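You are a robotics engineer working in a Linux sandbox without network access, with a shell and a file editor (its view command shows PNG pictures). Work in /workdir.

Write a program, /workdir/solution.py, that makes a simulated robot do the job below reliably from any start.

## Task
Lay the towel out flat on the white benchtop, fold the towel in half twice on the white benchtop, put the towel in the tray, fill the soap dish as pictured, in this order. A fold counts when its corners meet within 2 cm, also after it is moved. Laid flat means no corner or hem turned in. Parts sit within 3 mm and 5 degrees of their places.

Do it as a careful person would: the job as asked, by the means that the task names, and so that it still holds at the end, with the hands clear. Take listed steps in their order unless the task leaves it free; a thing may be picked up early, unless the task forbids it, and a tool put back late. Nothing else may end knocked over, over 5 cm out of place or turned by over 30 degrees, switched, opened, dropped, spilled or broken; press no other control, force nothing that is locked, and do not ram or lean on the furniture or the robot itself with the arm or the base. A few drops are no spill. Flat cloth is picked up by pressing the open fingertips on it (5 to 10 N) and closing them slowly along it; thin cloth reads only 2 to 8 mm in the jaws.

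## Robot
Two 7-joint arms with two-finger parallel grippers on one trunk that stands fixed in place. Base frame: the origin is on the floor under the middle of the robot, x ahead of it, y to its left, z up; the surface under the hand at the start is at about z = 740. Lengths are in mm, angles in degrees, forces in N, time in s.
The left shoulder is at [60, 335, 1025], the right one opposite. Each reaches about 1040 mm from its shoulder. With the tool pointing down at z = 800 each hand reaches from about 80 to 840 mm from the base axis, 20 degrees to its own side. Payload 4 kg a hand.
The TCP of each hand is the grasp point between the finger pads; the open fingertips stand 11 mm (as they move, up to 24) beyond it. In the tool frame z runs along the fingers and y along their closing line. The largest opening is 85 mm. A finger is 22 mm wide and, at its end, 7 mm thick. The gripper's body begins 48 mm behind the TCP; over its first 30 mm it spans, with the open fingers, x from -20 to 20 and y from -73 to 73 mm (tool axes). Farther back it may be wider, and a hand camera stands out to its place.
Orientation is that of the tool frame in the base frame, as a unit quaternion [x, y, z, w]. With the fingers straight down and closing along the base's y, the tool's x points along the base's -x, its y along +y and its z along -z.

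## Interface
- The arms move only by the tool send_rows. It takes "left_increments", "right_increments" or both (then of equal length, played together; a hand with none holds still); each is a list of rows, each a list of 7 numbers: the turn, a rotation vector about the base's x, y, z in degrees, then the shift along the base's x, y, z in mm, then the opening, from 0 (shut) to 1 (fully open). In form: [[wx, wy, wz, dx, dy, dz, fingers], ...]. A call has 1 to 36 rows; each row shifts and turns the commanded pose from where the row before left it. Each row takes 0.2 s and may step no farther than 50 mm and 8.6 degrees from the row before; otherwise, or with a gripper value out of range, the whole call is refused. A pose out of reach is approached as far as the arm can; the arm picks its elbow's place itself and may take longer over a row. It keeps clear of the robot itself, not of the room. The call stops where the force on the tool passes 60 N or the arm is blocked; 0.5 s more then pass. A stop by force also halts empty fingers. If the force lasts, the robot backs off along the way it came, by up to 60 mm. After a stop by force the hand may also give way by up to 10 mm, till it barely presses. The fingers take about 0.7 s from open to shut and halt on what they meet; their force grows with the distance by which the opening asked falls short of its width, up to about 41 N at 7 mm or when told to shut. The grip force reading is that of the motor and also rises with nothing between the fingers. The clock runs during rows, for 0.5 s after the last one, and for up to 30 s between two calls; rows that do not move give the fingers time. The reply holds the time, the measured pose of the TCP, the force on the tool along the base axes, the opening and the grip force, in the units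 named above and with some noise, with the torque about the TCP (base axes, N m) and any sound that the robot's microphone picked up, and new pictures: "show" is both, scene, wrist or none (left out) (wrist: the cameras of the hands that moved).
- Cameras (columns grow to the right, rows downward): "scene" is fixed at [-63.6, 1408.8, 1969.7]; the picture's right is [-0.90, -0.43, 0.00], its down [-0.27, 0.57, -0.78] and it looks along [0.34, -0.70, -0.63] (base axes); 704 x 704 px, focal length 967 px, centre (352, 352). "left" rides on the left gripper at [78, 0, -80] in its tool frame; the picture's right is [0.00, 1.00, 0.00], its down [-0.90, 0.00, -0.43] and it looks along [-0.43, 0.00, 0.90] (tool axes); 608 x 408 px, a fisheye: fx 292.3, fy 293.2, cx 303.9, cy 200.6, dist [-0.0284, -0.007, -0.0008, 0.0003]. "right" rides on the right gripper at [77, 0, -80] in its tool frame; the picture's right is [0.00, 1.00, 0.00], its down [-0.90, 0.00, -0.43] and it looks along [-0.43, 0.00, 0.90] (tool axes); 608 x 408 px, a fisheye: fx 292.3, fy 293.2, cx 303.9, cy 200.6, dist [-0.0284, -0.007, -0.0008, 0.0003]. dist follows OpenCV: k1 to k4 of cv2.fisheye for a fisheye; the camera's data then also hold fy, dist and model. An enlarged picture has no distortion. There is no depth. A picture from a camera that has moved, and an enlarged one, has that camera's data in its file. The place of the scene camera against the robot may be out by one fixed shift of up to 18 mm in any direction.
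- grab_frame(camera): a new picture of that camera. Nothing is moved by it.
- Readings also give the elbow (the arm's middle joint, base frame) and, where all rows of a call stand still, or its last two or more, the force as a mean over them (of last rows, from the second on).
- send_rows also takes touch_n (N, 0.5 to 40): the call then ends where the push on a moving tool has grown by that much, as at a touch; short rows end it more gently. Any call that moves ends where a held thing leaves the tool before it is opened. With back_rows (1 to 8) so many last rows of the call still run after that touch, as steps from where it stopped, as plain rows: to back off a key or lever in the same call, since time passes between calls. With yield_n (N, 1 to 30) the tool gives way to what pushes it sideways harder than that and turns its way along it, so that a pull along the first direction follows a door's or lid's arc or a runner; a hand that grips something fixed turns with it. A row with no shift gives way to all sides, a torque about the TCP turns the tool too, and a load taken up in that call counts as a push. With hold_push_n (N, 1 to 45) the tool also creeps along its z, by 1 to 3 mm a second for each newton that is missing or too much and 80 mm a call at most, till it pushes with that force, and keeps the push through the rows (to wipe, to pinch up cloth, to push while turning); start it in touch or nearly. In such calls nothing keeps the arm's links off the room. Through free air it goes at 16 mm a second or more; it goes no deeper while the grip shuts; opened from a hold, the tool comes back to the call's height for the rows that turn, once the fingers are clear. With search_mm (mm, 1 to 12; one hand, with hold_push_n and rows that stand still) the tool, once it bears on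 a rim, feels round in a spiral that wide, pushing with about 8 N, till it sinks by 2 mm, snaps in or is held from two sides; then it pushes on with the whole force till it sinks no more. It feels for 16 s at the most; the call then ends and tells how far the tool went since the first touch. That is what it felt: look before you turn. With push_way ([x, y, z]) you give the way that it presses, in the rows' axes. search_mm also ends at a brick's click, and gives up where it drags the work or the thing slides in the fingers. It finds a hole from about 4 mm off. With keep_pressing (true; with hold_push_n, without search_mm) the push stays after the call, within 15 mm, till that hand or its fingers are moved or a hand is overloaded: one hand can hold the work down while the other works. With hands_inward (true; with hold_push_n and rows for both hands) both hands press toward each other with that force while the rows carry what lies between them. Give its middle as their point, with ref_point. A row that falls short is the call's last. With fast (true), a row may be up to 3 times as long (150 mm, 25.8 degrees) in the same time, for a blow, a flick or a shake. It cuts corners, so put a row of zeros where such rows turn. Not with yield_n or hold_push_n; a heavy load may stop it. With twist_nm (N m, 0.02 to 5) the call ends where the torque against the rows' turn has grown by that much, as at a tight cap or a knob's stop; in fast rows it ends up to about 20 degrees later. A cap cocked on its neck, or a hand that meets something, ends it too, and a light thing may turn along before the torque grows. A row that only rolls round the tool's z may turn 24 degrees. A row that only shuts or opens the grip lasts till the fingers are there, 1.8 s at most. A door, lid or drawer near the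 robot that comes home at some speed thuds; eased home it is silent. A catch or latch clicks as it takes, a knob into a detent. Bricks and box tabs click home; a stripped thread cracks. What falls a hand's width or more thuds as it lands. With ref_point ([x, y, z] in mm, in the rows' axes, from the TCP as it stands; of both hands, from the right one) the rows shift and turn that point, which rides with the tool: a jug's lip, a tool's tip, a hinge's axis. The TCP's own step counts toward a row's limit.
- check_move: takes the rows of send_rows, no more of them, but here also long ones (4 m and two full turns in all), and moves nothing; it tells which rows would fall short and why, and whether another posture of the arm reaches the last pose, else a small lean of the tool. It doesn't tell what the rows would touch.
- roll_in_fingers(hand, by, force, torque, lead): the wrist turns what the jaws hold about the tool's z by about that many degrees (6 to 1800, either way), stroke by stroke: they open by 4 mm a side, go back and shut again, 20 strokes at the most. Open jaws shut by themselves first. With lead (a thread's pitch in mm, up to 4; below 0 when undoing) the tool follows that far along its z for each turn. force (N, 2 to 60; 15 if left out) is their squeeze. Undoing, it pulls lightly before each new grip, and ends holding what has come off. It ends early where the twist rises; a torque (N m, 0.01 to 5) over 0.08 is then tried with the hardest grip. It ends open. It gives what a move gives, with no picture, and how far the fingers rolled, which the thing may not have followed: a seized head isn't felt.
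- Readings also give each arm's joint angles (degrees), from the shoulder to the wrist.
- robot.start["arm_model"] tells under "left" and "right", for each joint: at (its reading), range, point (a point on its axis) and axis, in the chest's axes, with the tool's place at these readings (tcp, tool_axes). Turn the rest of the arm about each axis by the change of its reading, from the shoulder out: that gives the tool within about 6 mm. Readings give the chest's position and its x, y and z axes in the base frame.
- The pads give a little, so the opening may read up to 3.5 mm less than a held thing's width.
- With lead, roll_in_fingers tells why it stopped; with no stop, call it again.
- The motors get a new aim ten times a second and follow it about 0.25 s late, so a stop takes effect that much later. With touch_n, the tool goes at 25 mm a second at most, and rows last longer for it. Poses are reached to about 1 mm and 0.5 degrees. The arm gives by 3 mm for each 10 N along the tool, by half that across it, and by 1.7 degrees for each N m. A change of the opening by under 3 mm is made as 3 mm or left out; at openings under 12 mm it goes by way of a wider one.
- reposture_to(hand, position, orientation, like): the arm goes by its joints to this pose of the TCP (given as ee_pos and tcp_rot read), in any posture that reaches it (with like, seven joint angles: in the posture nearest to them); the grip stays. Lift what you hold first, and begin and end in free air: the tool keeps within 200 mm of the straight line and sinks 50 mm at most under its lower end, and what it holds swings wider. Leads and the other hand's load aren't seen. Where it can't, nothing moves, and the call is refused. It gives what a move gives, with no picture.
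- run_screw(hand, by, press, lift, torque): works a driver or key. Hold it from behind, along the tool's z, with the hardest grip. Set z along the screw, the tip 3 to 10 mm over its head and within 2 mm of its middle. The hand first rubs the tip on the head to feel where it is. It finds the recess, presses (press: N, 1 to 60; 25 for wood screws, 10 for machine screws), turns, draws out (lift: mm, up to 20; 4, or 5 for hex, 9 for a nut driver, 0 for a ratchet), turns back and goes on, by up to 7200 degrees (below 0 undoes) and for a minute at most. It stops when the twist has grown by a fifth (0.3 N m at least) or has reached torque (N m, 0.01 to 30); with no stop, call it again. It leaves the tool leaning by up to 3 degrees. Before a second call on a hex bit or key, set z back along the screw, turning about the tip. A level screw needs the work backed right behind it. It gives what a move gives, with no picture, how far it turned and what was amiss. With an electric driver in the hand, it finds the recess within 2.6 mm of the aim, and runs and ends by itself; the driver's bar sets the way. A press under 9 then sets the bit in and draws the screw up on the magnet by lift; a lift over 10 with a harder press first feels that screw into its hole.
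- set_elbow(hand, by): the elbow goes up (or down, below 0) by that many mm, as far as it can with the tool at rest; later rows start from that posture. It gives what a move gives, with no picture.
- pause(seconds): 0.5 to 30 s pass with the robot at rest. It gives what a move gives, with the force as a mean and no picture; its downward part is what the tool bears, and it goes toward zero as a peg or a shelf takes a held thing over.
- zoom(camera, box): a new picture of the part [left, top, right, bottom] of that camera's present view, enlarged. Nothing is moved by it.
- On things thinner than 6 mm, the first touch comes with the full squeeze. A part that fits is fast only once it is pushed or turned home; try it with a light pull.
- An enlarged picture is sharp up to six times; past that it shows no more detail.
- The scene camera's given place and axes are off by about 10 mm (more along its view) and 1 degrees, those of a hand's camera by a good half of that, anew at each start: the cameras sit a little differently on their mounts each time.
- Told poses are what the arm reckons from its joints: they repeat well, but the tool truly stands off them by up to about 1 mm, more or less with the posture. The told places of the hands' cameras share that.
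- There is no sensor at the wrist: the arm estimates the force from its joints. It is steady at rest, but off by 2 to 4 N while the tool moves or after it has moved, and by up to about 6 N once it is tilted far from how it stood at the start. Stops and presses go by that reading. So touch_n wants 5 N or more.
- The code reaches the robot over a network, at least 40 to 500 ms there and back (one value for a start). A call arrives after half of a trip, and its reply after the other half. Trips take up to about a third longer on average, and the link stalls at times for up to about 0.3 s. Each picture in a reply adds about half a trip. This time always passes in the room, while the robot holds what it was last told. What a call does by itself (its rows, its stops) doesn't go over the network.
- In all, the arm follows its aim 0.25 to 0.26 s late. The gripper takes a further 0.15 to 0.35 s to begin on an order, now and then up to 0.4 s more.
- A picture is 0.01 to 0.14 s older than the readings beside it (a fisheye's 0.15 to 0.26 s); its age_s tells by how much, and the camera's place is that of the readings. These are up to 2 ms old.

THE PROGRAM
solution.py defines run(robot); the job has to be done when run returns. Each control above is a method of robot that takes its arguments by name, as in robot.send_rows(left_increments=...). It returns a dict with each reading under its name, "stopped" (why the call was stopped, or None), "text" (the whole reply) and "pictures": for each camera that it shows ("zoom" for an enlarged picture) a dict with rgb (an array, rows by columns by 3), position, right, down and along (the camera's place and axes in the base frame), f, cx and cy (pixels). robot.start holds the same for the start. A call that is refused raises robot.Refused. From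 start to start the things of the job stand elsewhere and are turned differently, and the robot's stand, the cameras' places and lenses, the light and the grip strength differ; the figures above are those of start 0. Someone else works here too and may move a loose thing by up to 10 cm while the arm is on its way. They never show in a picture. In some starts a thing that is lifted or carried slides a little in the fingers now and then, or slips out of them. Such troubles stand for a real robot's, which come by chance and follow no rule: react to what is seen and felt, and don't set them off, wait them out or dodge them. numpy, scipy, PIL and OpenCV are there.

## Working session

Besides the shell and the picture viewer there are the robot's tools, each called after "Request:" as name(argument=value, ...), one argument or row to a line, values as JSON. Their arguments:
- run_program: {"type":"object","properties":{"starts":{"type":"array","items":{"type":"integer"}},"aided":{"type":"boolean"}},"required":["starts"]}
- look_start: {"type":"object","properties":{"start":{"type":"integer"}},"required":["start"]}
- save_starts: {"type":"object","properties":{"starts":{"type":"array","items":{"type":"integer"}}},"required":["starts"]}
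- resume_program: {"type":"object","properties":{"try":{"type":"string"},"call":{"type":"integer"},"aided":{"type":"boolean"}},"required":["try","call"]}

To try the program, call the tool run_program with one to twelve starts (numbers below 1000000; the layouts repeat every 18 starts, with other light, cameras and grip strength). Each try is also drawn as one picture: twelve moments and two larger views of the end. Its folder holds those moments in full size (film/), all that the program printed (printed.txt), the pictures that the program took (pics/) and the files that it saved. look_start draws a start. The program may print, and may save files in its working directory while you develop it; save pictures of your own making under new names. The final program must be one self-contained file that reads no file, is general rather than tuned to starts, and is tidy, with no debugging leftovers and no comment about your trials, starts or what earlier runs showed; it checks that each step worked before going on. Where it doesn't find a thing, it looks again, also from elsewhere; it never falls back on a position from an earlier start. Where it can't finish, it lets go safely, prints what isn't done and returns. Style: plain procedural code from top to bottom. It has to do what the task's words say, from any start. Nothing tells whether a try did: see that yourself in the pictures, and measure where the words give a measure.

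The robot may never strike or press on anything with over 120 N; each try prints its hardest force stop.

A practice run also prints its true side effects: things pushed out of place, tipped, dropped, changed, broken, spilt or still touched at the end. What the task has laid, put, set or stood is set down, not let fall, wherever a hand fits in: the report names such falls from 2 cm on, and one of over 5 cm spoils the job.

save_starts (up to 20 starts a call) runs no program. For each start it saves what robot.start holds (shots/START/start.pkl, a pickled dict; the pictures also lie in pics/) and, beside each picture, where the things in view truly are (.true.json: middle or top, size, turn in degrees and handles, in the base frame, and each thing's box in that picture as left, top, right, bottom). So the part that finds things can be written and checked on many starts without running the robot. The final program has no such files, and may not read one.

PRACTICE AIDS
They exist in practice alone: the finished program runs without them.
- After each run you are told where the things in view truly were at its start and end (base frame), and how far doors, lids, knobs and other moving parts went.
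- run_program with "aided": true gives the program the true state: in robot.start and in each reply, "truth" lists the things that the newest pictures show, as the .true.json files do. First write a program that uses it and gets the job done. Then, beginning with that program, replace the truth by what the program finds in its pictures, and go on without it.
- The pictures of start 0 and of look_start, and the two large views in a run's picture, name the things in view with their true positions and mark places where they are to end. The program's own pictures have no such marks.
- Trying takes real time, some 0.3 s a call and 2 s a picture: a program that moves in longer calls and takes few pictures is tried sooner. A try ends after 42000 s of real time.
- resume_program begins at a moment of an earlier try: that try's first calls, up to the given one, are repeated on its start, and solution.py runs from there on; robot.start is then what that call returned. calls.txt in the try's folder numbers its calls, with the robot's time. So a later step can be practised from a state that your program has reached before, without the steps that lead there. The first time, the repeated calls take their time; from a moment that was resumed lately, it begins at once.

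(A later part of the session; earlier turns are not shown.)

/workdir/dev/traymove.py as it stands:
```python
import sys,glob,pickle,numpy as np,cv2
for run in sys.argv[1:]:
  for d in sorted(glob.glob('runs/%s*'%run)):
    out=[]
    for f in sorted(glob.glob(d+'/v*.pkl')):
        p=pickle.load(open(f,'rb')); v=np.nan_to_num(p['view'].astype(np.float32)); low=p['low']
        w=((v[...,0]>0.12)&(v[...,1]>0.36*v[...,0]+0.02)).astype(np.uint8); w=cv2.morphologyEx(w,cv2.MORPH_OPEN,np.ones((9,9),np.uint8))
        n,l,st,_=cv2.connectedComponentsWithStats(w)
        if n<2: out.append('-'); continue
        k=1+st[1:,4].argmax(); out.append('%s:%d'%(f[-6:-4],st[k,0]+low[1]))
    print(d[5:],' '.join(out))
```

View /workdir/view/m.png

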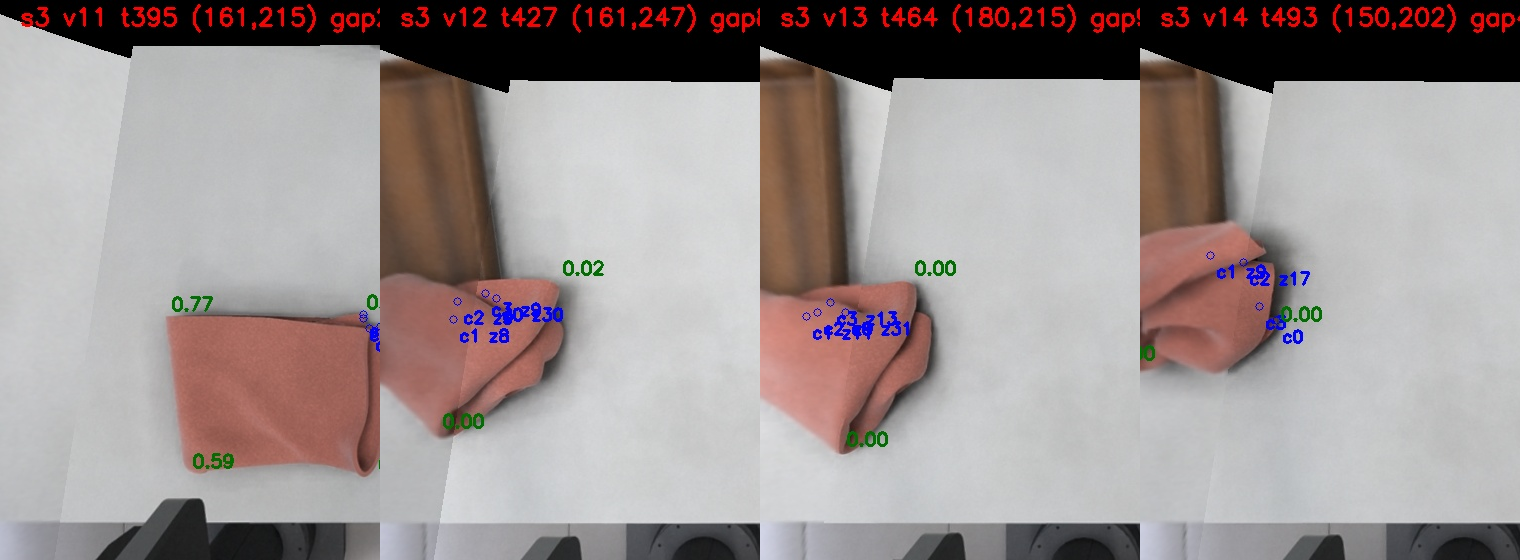

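```bash
cd /workdir; python dev/story.py 046_start33 046_start35 046_start22 046_start26 | cut -c1-700; grep -A22 "lies_folded_in_tray () -> False" runs/046_start35/log.txt | cut -c1-230 | head -30;  python dev/traymove.py 046 | cut -c1-400
```

```text
046_start33 m m !!lid is not in fingers; m m v0(0.29) U v1(0.40) v2(0.50) S v3(0.98) 
   F1 v4[153x419 f0.91 -70,-8,z15 -39,-6,z30] U v5(0.44) v6(0.60) S v7(0.63) U v8(0.39) v9(0.44) v10(0.55) S v11(0.60) U v12(0.41) v13(0.46) S v14(0.85) S v15(0.96) S v16(0.99) 
   F1 v17[160x406 f0.91 2,-10,z12 0,5,z18] slide v18[153x403 f0.94 3,-9,z12 0,5,z17] v19(0.51) v20(0.51) F2 v21[158x212 f0.93 MAX12 -6,4,z31 -3,-8,z17 1,4,z9] v22(0.26) slide v23[159x210 f0.91 MAX13 -5,5,z31 -4,-8,z15 1,4,z9] v24(0.26) TRAY v25[157x210 f0.94 MAX13 -5,5,z31 -4,-8,z15 1,4,z9] v26(0.26) v27(0.26) v28(0.21) U v29(0.20) v30(0.32) !!left hand does not hold towel; v31(0.32) U v32(0.43) !!right hand does not hold towel; v33(0.58) U v34(0.50) v35(0.57) S v36(0.89) S v37(0.99) 
   F1 v38[151x411 f0.95 -55,-16,z24 6,-6,z11] U v39(0.38) v40(0.41) S v41(0.98) 
   F1 v42[162x407 f0.90 10,-15,z9 0,-4,z13] slide v43[157x405 f0.93 9,-14,z10 0,-4,z13] v44(0.51) v45(0.51) U v46(0.44) v47(0.61) S v48(0.60) i !!grid is not in fingers; NOTSEEN i !!grid is not in fingers; NOTSEEN i i !!loofah is not in fingers; NOTSEEN i !!loofah is not in fingers; NOTSEEN i !!right stopped in row 6 (right han; NOTSEEN i !!loofah is not in fingers; NOTSEEN i !!loofah is not in fingers; NOTSEEN i !!loofah is not in fingers; NOTSEEN
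046_start35 m m m v0(0.27) U v1(0.35) v2(0.51) S v3(0.96) S v4(0.98) 
   F1 v5[152x411 f0.95 11,-16,z9 -2,-12,z8] slide v6[152x412 f0.95 11,-16,z9 -3,-12,z8] v7(0.52) v8(0.52) U v9(0.42) v10(0.41) v11(0.46) S v12(0.98) 
   F1 v13[158x405 f0.91 2,-13,z10 2,0,z9] slide v14[154x402 f0.94 2,-14,z10 2,0,z9] v15(0.50) v16(0.50) F2 v17[157x207 f0.95 MAX11 1,7,z29 0,-4,z16 2,-1,z10] v18(0.26) slide v19[155x204 f0.95 MAX11 2,8,z29 0,-3,z16 2,0,z10] v20(0.26) TRAY v21[155x206 f0.95 MAX11 2,8,z29 0,-3,z16 2,0,z10] v22(0.26) v23(0.26) v24(0.20) U v25(0.37) v26(0.41) v27(0.52) S v28(0.98) 
   F1 v29[157x403 f0.92 0,-11,z16 2,-1,z11] slide v30[151x402 f0.96 1,-10,z15 2,-1,z11] v31(0.51) v32(0.51) F2 !!left out of reach; v33[155x212 f0.94 MAX20 -12,-5,z26 2,-1,z12 -8,-19,z11] v34(0.26) U v35(0.23) v36(0.35) v37(0.53) S v38(0.52) U v39(0.43) v40(0.45) S !!left stopped in row 3 (right han; v41(0.40) U v42(0.40) v43(0.55) v44(0.58) U v45(0.49) v46(0.55) S v47(0.92) S v48(0.98) 
   F1 v49[152x408 f0.96 11,-7,z5 4,-2,z7] slide v50[152x406 f0.96 11,-6,z5 4,-3,z7] v51(0.52) v52(0.52) F2 v53[161x210 f0.90 MAX18 -13,1,z35 -5,-12,z23 5,-3,z8] v54(0.26) slide v55[163x209 f0.89 MAX18 -13,3,z35 -6,-12,z21 4,-3,z8] v56(0.27) TRAY v57[162x209 f0.90 MAX18 -13,3,z35 -6,-12,z21 4,-3,z8] v58(0.26) v59(0.26) v60(0.21) m !!dish is not in fingers; m i i i i
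046_start22 m m m v0(0.27) U v1(0.43) v2(0.59) S v3(0.96) 
   F1 v4[157x417 f0.87 -68,-8,z17 -41,-11,z33] U v5(0.45) v6(0.60) S v7(0.63) U v8(0.50) v9(0.49) v10(0.64) S v11(0.97) 
   F1 v12[159x407 f0.89 -61,0,z15 1,-4,z14] U v13(0.44) v14(0.36) v15(0.39) v16(0.40) S v17(0.61) U v18(0.42) v19(0.35) v20(0.38) v21(0.63) S v22(0.68) U v23(0.37) v24(0.42) S v25(0.82) U v26(0.43) v27(0.58) S v28(0.98) 
   F1 v29[159x413 f0.90 14,-12,z9 4,-6,z9] slide v30[156x412 f0.92 13,-12,z9 3,-7,z9] v31(0.51) v32(0.51) U v33(0.44) v34(0.55) S v35(0.97) 
   F1 v36[162x407 f0.90 9,-15,z10 1,1,z9] slide v37[159x407 f0.91 8,-16,z10 2,1,z9] v38(0.50) v39(0.50) U v40(0.36) v41(0.36) v42(0.48) S v43(0.98) 
   F1 v44[155x410 f0.91 -60,-5,z15 -24,-1,z40] i i i i
046_start26 m m !!lid is not in fingers; m m m v0(0.32) U v1(0.48) v2(0.43) v3(0.44) S !!right hand does not hold towel; v4(0.31) U v5(0.29) v6(0.42) v7(0.55) S v8(0.97) 
   F1 v9[152x422 f0.90 -59,-11,z19 -42,-11,z31] U v10(0.48) v11(0.50) v12(0.40) S v13(0.97) S v14(0.99) 
   F1 v15[151x422 f0.93 -48,-13,z32 -64,-8,z19] U v16(0.47) v17(0.28) v18(0.42) v19(0.51) S v20(0.97) S v21(0.96) S v22(1.00) 
   F1 v23[153x412 f0.93 -60,-9,z15 -54,-3,z21] U v24(0.45) v25(0.42) !!left hand does not hold towel; v26(0.46) U v27(0.46) v28(0.61) S v29(1.00) 
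   F1 v30[157x410 f0.92 7,-13,z11 3,-2,z15] slide v31[152x408 f0.95 6,-14,z12 2,-3,z15] v32(0.51) v33(0.51) F2 v34[159x209 f0.93 MAX13 -11,-8,z29 0,-13,z13 2,-3,z9] v35(0.26) U v36(0.19) !!left hand does not hold towel; v37(0.20) U !!left stopped in row 13 (left han; v38(0.28) U v39(0.45) v40(0.42) v41(0.48) v42(0.59) S v43(0.94) S v44(0.98) 
   F1 v45[151x414 f0.95 -61,-12,z18 1,-4,z8] i i i i
 550.2 #231 lies_folded_in_tray () -> False 
 558.0 #234 VIEW 23 size (179,212) gap 0.92 true ((650,289,774),(661,285,749),(667,284,755),(663,285,761)) 0.26 hem 14.0 (((471,345),0.59))
 558.0 #234 > fetch_towel ({middle:(558,238) way:(0.98,-0.18) size:(179,212) gap:15.0})
 573.2 #238 pinch ({left:((538,238),180,60,(0.00,0.00))},65) -> None L(540,237,17.2) w16.5 F(-1,-1,11) R(329,-581,340) w85.1 F(0,0,0)
 577.8 #239 carry  -> False L(491,-59.6,394) w15.5 F(-1,0,-1) R(329,-581,340) w85.1 F(-1,0,0)
 579.5 #240 carry  -> False L(494,74.1,331) w15.5 F(0,1,0) R(329,-581,340) w85.1 F(0,0,0)
 584.1 #241 carry  -> False L(495,-241,26.3) w15.5 F(-2,0,4) R(329,-581,340) w85.1 F(0,0,0)
 584.1 #241 > release ((left))
 596.6 #246 VIEW 24 size (139,208) gap 0.80 true ((603,-190,770),(575,-206,745),(611,-188,744),(614,-191,754)) 0.20 hem 10.0 (((561,-315),0.65),((417,-169),0.51),((618,-188),0.35))
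 596.6 #246 is_flat ({middle:(510,-235) way:(0.99,-0.15) size:(139,208) gap:31.6}) -> False L(330,580,340) w85.1 F(-2,0,0) R(444,-162,323) w85.1 F(-2,0,0)
 596.6 #246 > untangle ({middle:(510,-235) way:(0.99,-0.15) size:(139,208) gap:31.6},0)
 596.6 #246 > draw_out ({point:(561,-315) inward:(0.02,1.00) sure:0.65 square:True},0)
 612.1 #250 pinch ({left:((568,-289),134,36.0,(10.8,10.5))},65) -> None L(579,-282,9.8) w4.3 F(-3,0,11) R(330,-578,340) w85.1 F(0,-2,0)
 615.5 #251 carry  -> False L(493,-157,496) w4.3 F(0,0,0) R(330,-578,340) w85.1 F(0,-2,0)
 617.5 #252 carry  -> False L(494,-346,511) w4.0 F(-1,0,0) R(330,-578,340) w85.1 F(0,-1,0)
 623.5 #253 carry  -> False L(495,223,39.9) w4.0 F(-2,0,0) R(330,-578,340) w85.1 F(0,-1,0)
 627.2 #255 VIEW 25 size (151,451) gap 0.70 true ((538,246,751),(455,-63.0,743),(442,-156,743),(562,103,769)) 0.37 hem 33.8 (((443,-157),0.84))
 627.2 #255 > release ((left))
 630.9 #257 > draw_out ({point:(443,-157) inward:(-0.19,0.98) sure:0.84 square:True},0)
 642.8 #261 pinch ({left:((445,-129),146,36.0,(8.4,12.4))},65) -> None L(453,-119,1.81) w5.3 F(-4,-3,12) R(330,-580,340) w85.1 F(0,0,0)
 646.0 #262 carry  -> False L(494,-158,500) w5.0 F(-2,0,0) R(330,-580,340) w85.1 F(0,-1,0)
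 648.1 #263 carry  -> False L(494,-346,510) w5.0 F(0,0,-1) R(330,-580,340) w85.1 F(0,-1,0)
 654.1 #264 carry  -> False L(494,224,41.2) w5.0 F(-2,0,0) R(330,-580,340) w85.1 F(-1,-1,0)
--
1393.1 #556 lies_folded_in_tray () -> False 
1401.5 #559 VIEW 59 size (174,215) gap 0.90 true ((668,279,763),(668,286,754),(662,283,749),(649,276,778)) 0.26 hem 16.0 (((471,347),0.39),((677,294),0.27),((642,142),0.19))
1401.5 #559 > fetch_towel ({middle:(559,240) way:(0.98,-0.19) size:(174,215) gap:13.8})
1417.6 #563 pinch ({left:((539,240),180,60,(0.00,0.00))},65) -> None L(543,239,16.8) w18.2 F(0,0,11) R(329,-580,340) w85.1 F(-1,-2,-1)
1422.2 #564 carry  -> False L(490,-60.3,394) w16.8 F(-3,0,0) R(330,-580,340) w85.1 F(0,-3,-1)
1424.0 #565 carry  -> False L(494,74.7,330) w16.8 F(-1,0,0) R(330,-580,340) w85.1 F(-1,-3,-1)
046_start18 00:212 01:213 02:211 03:211 04:212 05:212 06:211 07:211 08:210 09:212 10:215 11:213 12:214 13:212 14:212 15:211 16:211 17:212 18:211 19:212 20:212 21:213 22:240 23:212 24:213 25:231 26:211 27:210 28:213 29:214 30:213 31:211 32:218 33:212 34:212 35:214 36:211 37:210 38:215 39:212
046_start19 00:100 01:101 02:101 03:101 04:101 05:101 06:101 07:101 08:101 09:101 10:101 11:101 12:101 13:101 14:102 15:103 16:101 17:102 18:101 19:101 20:101 21:84
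046_start20 00:148 01:165 02:161 03:138 04:131 05:134 06:132 07:141 08:134 09:133 10:132 11:130 12:131 13:129 14:135 15:115
046_start21 00:111 01:104 02:105 03:104 04:103 05:104 06:103 07:104 08:103 09:103 10:103 11:102 12:111 13:142 14:145 15:145 16:141 17:139 18:139 19:140 20:141 21:140 22:139 23:140 24:139 25:137 26:138 27:140 28:140 29:139 30:138 31:138 32:120
046_start22 00:191 01:191 02:191 03:191 04:191 05:191 06:191 07:191 08:191 09:191 10:191 11:192 12:191 13:190 14:191 15:191 16:191 17:191 18:191 19:191 20:191 21:191 22:191 23:191 24:191 25:191 26:192 27:191 28:192 29:191 30:191 31:190 32:191 33:191 34:191 35:191 36:191 37:191 38:190 39:191 40:192 41:191 42:191 43:191 44:192
046_start23 00:135 01:136 02:135 03:135 04:135 05:135 06:135 07:134 08:135 09:135 10:135 11:135 12:134 13:125
046_start24 00:183 01:175 02:176 03:176 04:176 05:182 06:177 07:177 08:175 09:176 10:176 11:177 12:176 13:176 14:175 15:177 16:176 17:162
046_start26 00:204 01:204 02:205 03:205 04:204 05:204 06:205 07:205 08:204 09:204 10:204 11:204 12:204 13:204 14:205 15:204 16:205 17:204 18:204 19:205 20:204 21:204 22:204 23:204 24:203 25:205 26:204 27:206 28:205 29:204 30:204 31:204 32:204 33:205 34:205 35:204 36:205 37:217 38:217 39:217 40:218 41:218 42:218 43:217 44:218 45:217
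046_start27 00:300 01:299 02:301 03:301 04:298 05:299 06:299 07:299 08:300 09:-605 10:299 11:-690 12:299 13:299 14:301 15:288
046_start29 00:223 01:240 02:222 03:222 04:222 05:224 06:223 07:223 08:223 09:223 10:223 11:224 12:221 13:219
046_start33 00:311 01:345 02:333 03:311 04:310 05:367 06:325 07:310 08:353 09:359 10:333 11:311 12:343 13:329 14:311 15:312 16:310 17:310 18:313 19:309 20:-606 21:311 22:-605 23:313 24:312 25:317 26:286 27:315 28:310 29:370 30:357 31:357 32:358 33:311 34:356 35:332 36:311 37:310 38:311 39:344 40:325 41:313 42:311 43:312 44:310 45:311 46:366 47:321 48:311
046_start35 00:100 01:100 02:100 03:99 04:100 05:99 06:99 07:100 08:100 09:100 10:100 11:99 12:100 13:100 14:99 15:100 16:101 17:100 18:101 19:99 20:99 21:99 22:92 23:99 24:100 25:100 26:101 27:100 28:100 29:100 30:100 31:100 32:101 33:100 34:101 35:100 36:99 37:100 38:100 39:100 40:100 41:100 42:100 43:100 44:100 45:100 46:100 47:100 48:100 49:100 50:99 51:99 52:102 53:99 54:102 55:100 56:100 57:
```

```bash
cd /workdir && wc -l src/*.py && cat src/a_vision.py
```

```text
  338 src/a_vision.py
  282 src/b_motion.py
  241 src/c_parts.py
  561 src/d_towel.py
   47 src/e_run.py
 1469 total
"""Lay the towel flat, fold it twice, put it in the tray, then fill the soap dish.

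Lengths are in mm and angles in degrees, in the base frame. A "tip" is the lowest point of
the shut fingers. The right hand's camera does the measuring; the left one checks the tray.
"""
from contextlib import suppress

import cv2
import numpy as np
from scipy.optimize import least_squares
from scipy.spatial.transform import Rotation

BENCH = 740.0
SHORT, LONG, DIAGONAL = 300.0, 400.0, 500.0
PINCH, INSET = 36.0, 14.0  # The opening for pinching a corner, and how far inside the hem.
# A pinched hem turns over as it lands, so the fingers stop short of where it is to lie.
SHORT_OF = {'first': {'left': 47.0, 'right': 42.0}, 'second': {'left': 41.0, 'right': 35.0}}
SHEAR = 8.0  # The first fold is laid this far aside: the outer layer of the second has the longer way round.
LEAD = {'left': 0.0, 'right': 8.0}  # How far a wrist leans the way of the second fold by its end.
MEET = 19.0  # How far apart the corners of a fold may be seen.
ROUNDS = 50
DOWN = [0, 0, -1]
HANDS = ('left', 'right')
SIDE = {'left': 1, 'right': -1}
SHOULDER = {'left': np.array([60.0, 335, 1025]), 'right': np.array([60.0, -335, 1025])}
# Of each part: radius and height of the rim that it shows from above, its tint against the bench,
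# the width that is gripped, how far the jaws squeeze it and how high their tips stand on it,
# how far it enters the dish's mouth before it is let go, and how high its foot sits in the dish.
PARTS = {
    'soap': dict(radius=24.0, height=16, rim=15.0, tint=(0.36, 1.05), grip=48, squeeze=4, hold=7.0, enters=7.0, seat=27),
    'grid': dict(radius=29.0, height=12, rim=12.0, tint=(0.27, 0.42), grip=58, squeeze=4, hold=5.5, enters=5.5, seat=5),
    'loofah': dict(radius=27.2, height=10, rim=8.0, tint=(0.0, 0.16), grip=49, squeeze=7, hold=2.5, enters=3.5, seat=17),
    'dish': dict(radius=35.0, height=50, rim=50.0, tint=(-0.55, -0.05), grip=70, squeeze=5, hold=25.0),
    'lid': dict(radius=35.0, height=29, rim=8.0, tint=(-0.55, -0.05), grip=20, squeeze=6, hold=16.0, enters=5.0, seat=45),
}
FILLING = ('grid', 'loofah', 'soap', 'lid')

# What the program knows: the robot, its last reply, the openings asked, the camera's correction.
S = {}


class Mishap(Exception):
    """A move or a grip went wrong; the step may be tried again."""


class GiveUp(Exception):
    """A step cannot be finished."""


# ---------------------------------------------------------------- geometry

def vec(*values):
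    return np.array(values, float)


def length(v):
    return float(np.linalg.norm(v))


def unit(v):
    return np.asarray(v, float) / max(length(v), 1e-9)


def heading(v):
    return float(np.degrees(np.arctan2(v[1], v[0])))


def along(angle):
    return vec(np.cos(np.radians(angle)), np.sin(np.radians(angle)))


def across(v):
    return vec(-v[1], v[0])


def wrap(angle, period=360):
    return (angle + period / 2) % period - period / 2


# ---------------------------------------------------------------- pictures

def project(picture, points, mount=None):
    """Pixels of base-frame points; mount is the camera's shift and turn in the tool frame."""
    mount = S['mount'][picture['hand']] if mount is None else mount
    tool = picture['tool']
    axes = np.array([picture['right'], picture['down'], picture['along']], float)
    axes = Rotation.from_rotvec(tool.apply(mount[3:]), degrees=True).apply(axes)
    rays = (np.asarray(points, float) - picture['position'] - tool.apply(mount[:3])) @ axes.T
    x, y, z = np.moveaxis(rays, -1, 0)
    if 'dist' in picture:
        radius = np.hypot(x, y) + 1e-9
        theta = np.arctan2(radius, z)
        scale = theta * (1 + sum(k * theta ** (2 * i + 2) for i, k in enumerate(picture['dist']))) / radius
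    else:
        scale = 1 / np.maximum(z, 1e-3)
    return np.stack([picture['cx'] + picture['f'] * scale * x,
                     picture['cy'] + picture.get('fy', picture['f']) * scale * y], -1)


def sample(picture, points):
    """Redness, yellowness (both against the bench) and brightness at a grid of points; nan if unseen."""
    pixels = project(picture, points).astype(np.float32)
    rgb = cv2.remap(picture['rgb'].astype(np.float32), pixels[..., 0], pixels[..., 1], cv2.INTER_LINEAR,
                    borderValue=(np.nan,) * 3)
    red, green, blue = np.moveaxis(np.log(rgb + 10), -1, 0)
    white = S['white'][picture['hand']]
    return np.stack([red - green - white[0], green - blue - white[1], green], -1).astype(np.float32)


def plan_view(picture, low, high, height, step):
    """The picture seen from above on a level plane: rows run along x, columns along y."""
    x, y = np.meshgrid(np.arange(low[0], high[0], step), np.arange(low[1], high[1], step), indexing='ij')
    return sample(picture, np.stack([x, y, np.full_like(x, BENCH + height, float)], -1))


def learn_white(picture, low, high):
    """Take the colour of the bench, which fills most of this box, as white for the picture's camera."""
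    S['white'][picture['hand']] += np.nanmedian(plan_view(picture, low, high, 0, 4.0)[..., :2], axis=(0, 1))


def slopes(view, blur):
    smooth = cv2.GaussianBlur(view, (0, 0), blur) * np.float32([1.5, 1.5, 1])
    return [np.nan_to_num(np.gradient(smooth, axis=k)) for k in (0, 1)]


def biggest_outline(mask, low, step):
    """Outline of the mask's biggest patch as base-frame points, or None."""
    mask = cv2.morphologyEx(mask.astype(np.uint8), cv2.MORPH_OPEN, np.ones((3, 3), np.uint8))
    outlines = cv2.findContours(mask, cv2.RETR_EXTERNAL, cv2.CHAIN_APPROX_NONE)[0]
    if not outlines:
        return None
    return (max(outlines, key=cv2.contourArea)[:, 0, ::-1] * step + np.asarray(low)).astype(np.float32)


def cloth_mask(view):
    return (view[..., 0] > 0.21) & (view[..., 1] < 0.36 * view[..., 0] + 0.02) & (view[..., 1] > -0.08)


def wood_mask(view):
    return (view[..., 0] > 0.12) & (view[..., 1] > 0.36 * view[..., 0] + 0.02)


def ring_fit(view, radius, step):
    """For each place, the share of a circle round it that runs along an edge."""
    gx, gy = slopes(view, 1.0)
    power = (gx ** 2 + gy ** 2).sum(-1)
    power = 0.6 * power + 0.4 * cv2.dilate(power, np.ones((7, 7), np.uint8)) + 0.008 ** 2
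    reach = int(radius / step) + 4
    x, y = np.mgrid[-reach:reach + 1, -reach:reach + 1]
    ring = np.exp(-0.5 * (np.hypot(x, y) - radius / step) ** 2)
    ring /= ring.sum()
    angle = 2 * np.arctan2(y, x)
    return (cv2.filter2D((gx ** 2 - gy ** 2).sum(-1) / power, -1, ring * np.cos(angle))
            + cv2.filter2D(2 * (gx * gy).sum(-1) / power, -1, ring * np.sin(angle)))


def disc_mean(image, radius, hole):
    reach = int(radius)
    x, y = np.mgrid[-reach:reach + 1, -reach:reach + 1]
    disc = ((hole <= np.hypot(x, y)) & (np.hypot(x, y) <= radius)).astype(np.float32)
    return cv2.filter2D(np.nan_to_num(image), -1, disc / disc.sum())


def spot_part(picture, name, low, high, step, lift=0.0, taken=()):
    """The likeliest place of a part within a box, and how well it fits there (up to about 1)."""
    part = PARTS[name]
    low, high = np.asarray(low) - 45, np.asarray(high) + 45
    view = plan_view(picture, low, high, part['rim'] + lift, step)
    fit = ring_fit(view, part['radius'], step)
    if name == 'dish':
        fit = 0.55 * (fit + ring_fit(view, part['radius'] - 4.5, step))
    if name == 'lid':
        fit = 0.75 * fit + 0.35 * ring_fit(plan_view(picture, low, high, 28 + lift, step), 10, step)
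    tint = disc_mean(view[..., :2], (part['radius'] - 1) / step, 30 / step if name == 'dish' else 0)
    own = vec(*part['tint'])
    share = tint @ own / (own @ own)
    off = np.abs(tint @ across(unit(own)))
    weakest = 0.15 if name in ('dish', 'lid') else 0.45
    fit = fit * np.clip(share / weakest, 0, 1) * np.clip(3.2 - share, 0, 1)
    fit = fit * np.clip(2 - off / (0.05 + 0.22 * length(own)), 0, 1)
    for place in taken:
        cv2.circle(fit, tuple(int(i) for i in ((place - low) / step)[::-1]), int(40 / step), 0, -1)
    margin = int(45 / step)
    fit = fit[margin:-margin, margin:-margin]
    best = np.unravel_index(fit.argmax(), fit.shape)
    return low + (np.array(best) + margin) * step, float(fit[best])


def fit_rim(picture, name, centre, lift=0.0):
    """The middle of a part to a fraction of a mm, from its outline along 90 spokes."""
    part = PARTS[name]
    spokes = np.array([along(a) for a in range(0, 360, 4)])
    soft = name == 'loofah'
    terms = np.c_[spokes, np.ones(90), soft * np.array([along(2 * a) for a in range(0, 360, 4)])]
    for width in (4.0, 3.0) if soft else (3.0, 1.5):
        radii = part['radius'] + np.arange(-width, width + 0.01, 0.1)
        wall_seen = spokes @ (picture['position'][:2] - centre) > part['radius']
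        heights = BENCH + lift + np.where(wall_seen & (name != 'dish'), 1, part['rim'])
        points = np.zeros((len(spokes), len(radii), 3))
        points[..., :2] = centre + spokes[:, None] * radii[:, None]
        points[..., 2] = heights[:, None]
        view = cv2.GaussianBlur(sample(picture, points), (0, 0), 2.5, sigmaY=0.7)
        weights = (0, 1, 0) if name == 'soap' else (1.5, 1.5, 1)
        edges = np.nan_to_num(np.linalg.norm(np.gradient(view, axis=1) * weights, axis=-1))
        found = radii[edges.argmax(1)] - part['radius']
        fit = least_squares(lambda p: terms @ p - found, np.zeros(5), loss='cauchy', f_scale=0.25 + 0.25 * soft)
        centre = centre + fit.x[:2]
    return centre, float(np.mean(np.abs(fit.fun) < 0.6 + 0.4 * soft))


def first_line(view, start, least):
    """Going down from row start, the first row along which a straight edge crosses most of the view."""
    slope = cv2.blur(slopes(view, 0.8)[0], (31, 1))
    crest = np.linalg.norm(slope - cv2.blur(slope, (1, 15)), axis=-1)
    share = np.clip(crest / 0.012, 0, 1).mean(1)
    hits = [row for row in range(min(start, len(share) - 1), 6, -1) if share[row] > least]
    if not hits:
        return None
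    return hits[0] - 6 + int(np.linalg.norm(slope, axis=-1).mean(1)[hits[0] - 6:hits[0] + 1].argmax())


def find_tray(picture, low, high):
    """Middle of the tray and heading of its long side, or None."""
    view = cv2.blur(plan_view(picture, low, high, 24, 2.0), (3, 3))
    wood = cv2.morphologyEx(wood_mask(view).astype(np.uint8), cv2.MORPH_OPEN, np.ones((5, 5), np.uint8))
    outline = biggest_outline(cv2.morphologyEx(wood, cv2.MORPH_CLOSE, np.ones((9, 9), np.uint8)), low, 2.0)
    if outline is None:
        return None
    centre, size, angle = cv2.minAreaRect(outline)
    if not (205 < min(size) < 255 and 255 < max(size) < 305):
        return None
    return vec(*centre), wrap(angle + (90 if size[1] > size[0] else 0), 180)


def fit_mount(sights, guess):
    """The camera's shift and turn on the hand that make all sights of the soap agree."""
    def misses(p):
        soap = vec(p[6], p[7], BENCH + 8)
        errors = [(project(picture, soap, p[:6]) - pixel) * length(soap - picture['position']) / picture['f'] / 0.3
                  for picture, pixel in sights]
        return np.r_[np.ravel(errors), p[:3] / 5, p[3:6] / 0.5]
    fit = least_squares(misses, np.r_[np.zeros(6), guess])
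    return fit.x[:6], 0.3 * float(np.abs(fit.fun[:-6]).max())


def fit_leg(points):
    """A straight line through points that run away from a corner: its middle, way and worst miss."""
    middle = points.mean(0)
    way = np.linalg.svd(points - middle)[2][0]
    way = way * np.sign(way @ (points[-1] - points[0]))
    return middle, way, float(np.abs((points - middle) @ across(way)).max())


def find_corners(outline, creases, low):
    """Tips of the outline. 'sure' tells how much each looks like a bare corner of the towel."""
    steps = np.r_[0, np.cumsum(np.linalg.norm(np.diff(outline, axis=0), axis=1))]
    line = np.stack([np.interp(np.arange(steps[-1]), steps, outline[:, k]) for k in (0, 1)], -1)
    line = sum(np.roll(line, k, 0) for k in range(-2, 3)) / 5
    back, ahead = np.roll(line, 18, 0) - line, np.roll(line, -18, 0) - line
    angles = np.abs(wrap(np.degrees(np.arctan2(*back.T[::-1]) - np.arctan2(*ahead.T[::-1]))))
    corners = []
    for i in np.argsort(angles):
        if angles[i] > 130 and corners:
            break
        if angles[i] > angles.take(range(i - 20, i + 21), mode='wrap').min():
            continue
        if cv2.pointPolygonTest(outline, tuple(map(float, line[i] + (back[i] + ahead[i]) / 2)), False) < 0:
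            continue
        legs = [fit_leg(line.take(i + sign * np.arange(7, 42), 0, mode='wrap')) for sign in (1, -1)]
        (p, u, miss_u), (q, v, miss_v) = legs
        angle = np.degrees(np.arccos(np.clip(u @ v, -1, 1)))
        point = p + u * ((q - p) @ across(v)) / (u @ across(v)) if 50 < angle < 130 else line[i]
        wedge = np.array([line[i] + a * u + b * v for a in range(7, 48, 2) for b in range(7, 48, 2) if min(a, b) < 36])
        cells = np.clip((wedge - low).astype(int), 0, np.array(creases.shape) - 1)
        flaws = vec((angle - 90) / 16, max(miss_u, miss_v) / 3.5, length(point - line[i]) / 8,
                    np.percentile(creases[cells[:, 0], cells[:, 1]], 97) / 0.07)
        corners.append(dict(point=point if length(point - line[i]) < 6 else line[i], legs=(u, v),
                            inward=unit(u + v), sure=float(np.exp(-flaws @ flaws)),
                            square=abs(angle - 90) < 24 and length(point - line[i]) < 7))
    return corners


def edge_share(towel, a, b):
    """How much of the way from a to b runs along a visible edge: a hem that nothing lies over."""
    way = unit(b - a)
    points = a + np.linspace(40, 290, 64)[:, None, None] * way + np.arange(-14, 15)[:, None] * across(way)
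    cells = np.clip((points - towel['low']).astype(int), 0, np.array(towel['edges'].shape) - 1)
    return float(np.clip(towel['edges'][cells[..., 0], cells[..., 1]].max(1) / 0.04, 0, 1).mean())


def fit_rectangle(outline):
    """The outline's bounding rectangle: middle, way of its long side, size, and its widest gap to the cloth."""
    box = cv2.boxPoints(cv2.minAreaRect(outline)).astype(float)
    sides = sorted((box[1] - box[0], box[2] - box[1]), key=length)
    rim = [box[k] + (box[k - 1] - box[k]) * t for k in range(4) for t in np.arange(0, 1, 0.05)]
    gap = max(-cv2.pointPolygonTest(outline, tuple(map(float, p)), True) for p in rim)
    return dict(middle=box.mean(0), way=unit(sides[1]), size=vec(length(sides[0]), length(sides[1])), gap=gap)


def filled(outline, low, shape):
    return cv2.fillPoly(np.zeros(shape, np.uint8), [(outline - low)[:, ::-1].astype(np.int32)], 1)


def sharp_slopes(light, blur):
    """Slopes of the brightness, without its soft shading."""
    return np.stack(np.gradient(cv2.GaussianBlur(light, (0, 0), 1.0) - cv2.GaussianBlur(light, (0, 0), blur)), -1)


def hem_depth(towel):
    """How far inside the towel's outline a hem or a sharp crease still shows."""
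    depth = cv2.distanceTransform(filled(towel['outline'], towel['low'], towel['light'].shape), cv2.DIST_L2, 5)
    lines = np.linalg.norm(sharp_slopes(towel['light'], 3.0), axis=-1)
    shown = depth[lines > max(0.033, 4.2 * np.median(lines[depth > 10]))]
    return float(np.sort(np.r_[np.zeros(60), shown])[-60])


def corner_spread(towel, corner, u, v):
    """How far apart the layers end at a corner whose sides run out along u and v.

    The outer layers show as tips of the outline, the top one as the innermost pair of edges that brighten inward.
    """
    near = towel['outline'][np.linalg.norm(towel['outline'] - corner, axis=1) < 45]
    if not len(near):
        return 45.0
    tips = [near[(near @ way).argmax()] for way in (2.5 * u + v, u + v, u + 2.5 * v)]
    inside = filled(towel['outline'], towel['low'], towel['light'].shape)
    rim = 0.07 * np.stack(np.gradient(cv2.GaussianBlur(inside.astype(np.float32), (0, 0), 1.0)), -1)
    edges = np.where(cv2.erode(inside, np.ones((7, 7), np.uint8))[..., None], sharp_slopes(towel['light'], 4.0), rim)
    places = np.array([tips[1] - a * u - b * v for a in range(-8, 36) for b in range(-8, 36)])

    def edge_from_places(way, inward):
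        cells = (places[:, None] + np.arange(3, 40, 2)[:, None] * way - towel['low']).astype(np.float32)
        return np.clip(cv2.remap(edges, cells[..., 1], cells[..., 0], cv2.INTER_LINEAR) @ inward, -0.012, 0.019).mean(1)

    fit = np.min([np.max([edge_from_places(slant * b - a, -b) for slant in np.linspace(-0.36, 0.36, 13)], 0)
                  for a, b in ((u, v), (v, u))], 0)
    top = min(places[fit >= min(0.012, fit.max())], key=lambda place: place @ (u + v)) + 2 * (u + v)
    return max(length(a - b) for a in tips + [top] for b in tips)
```

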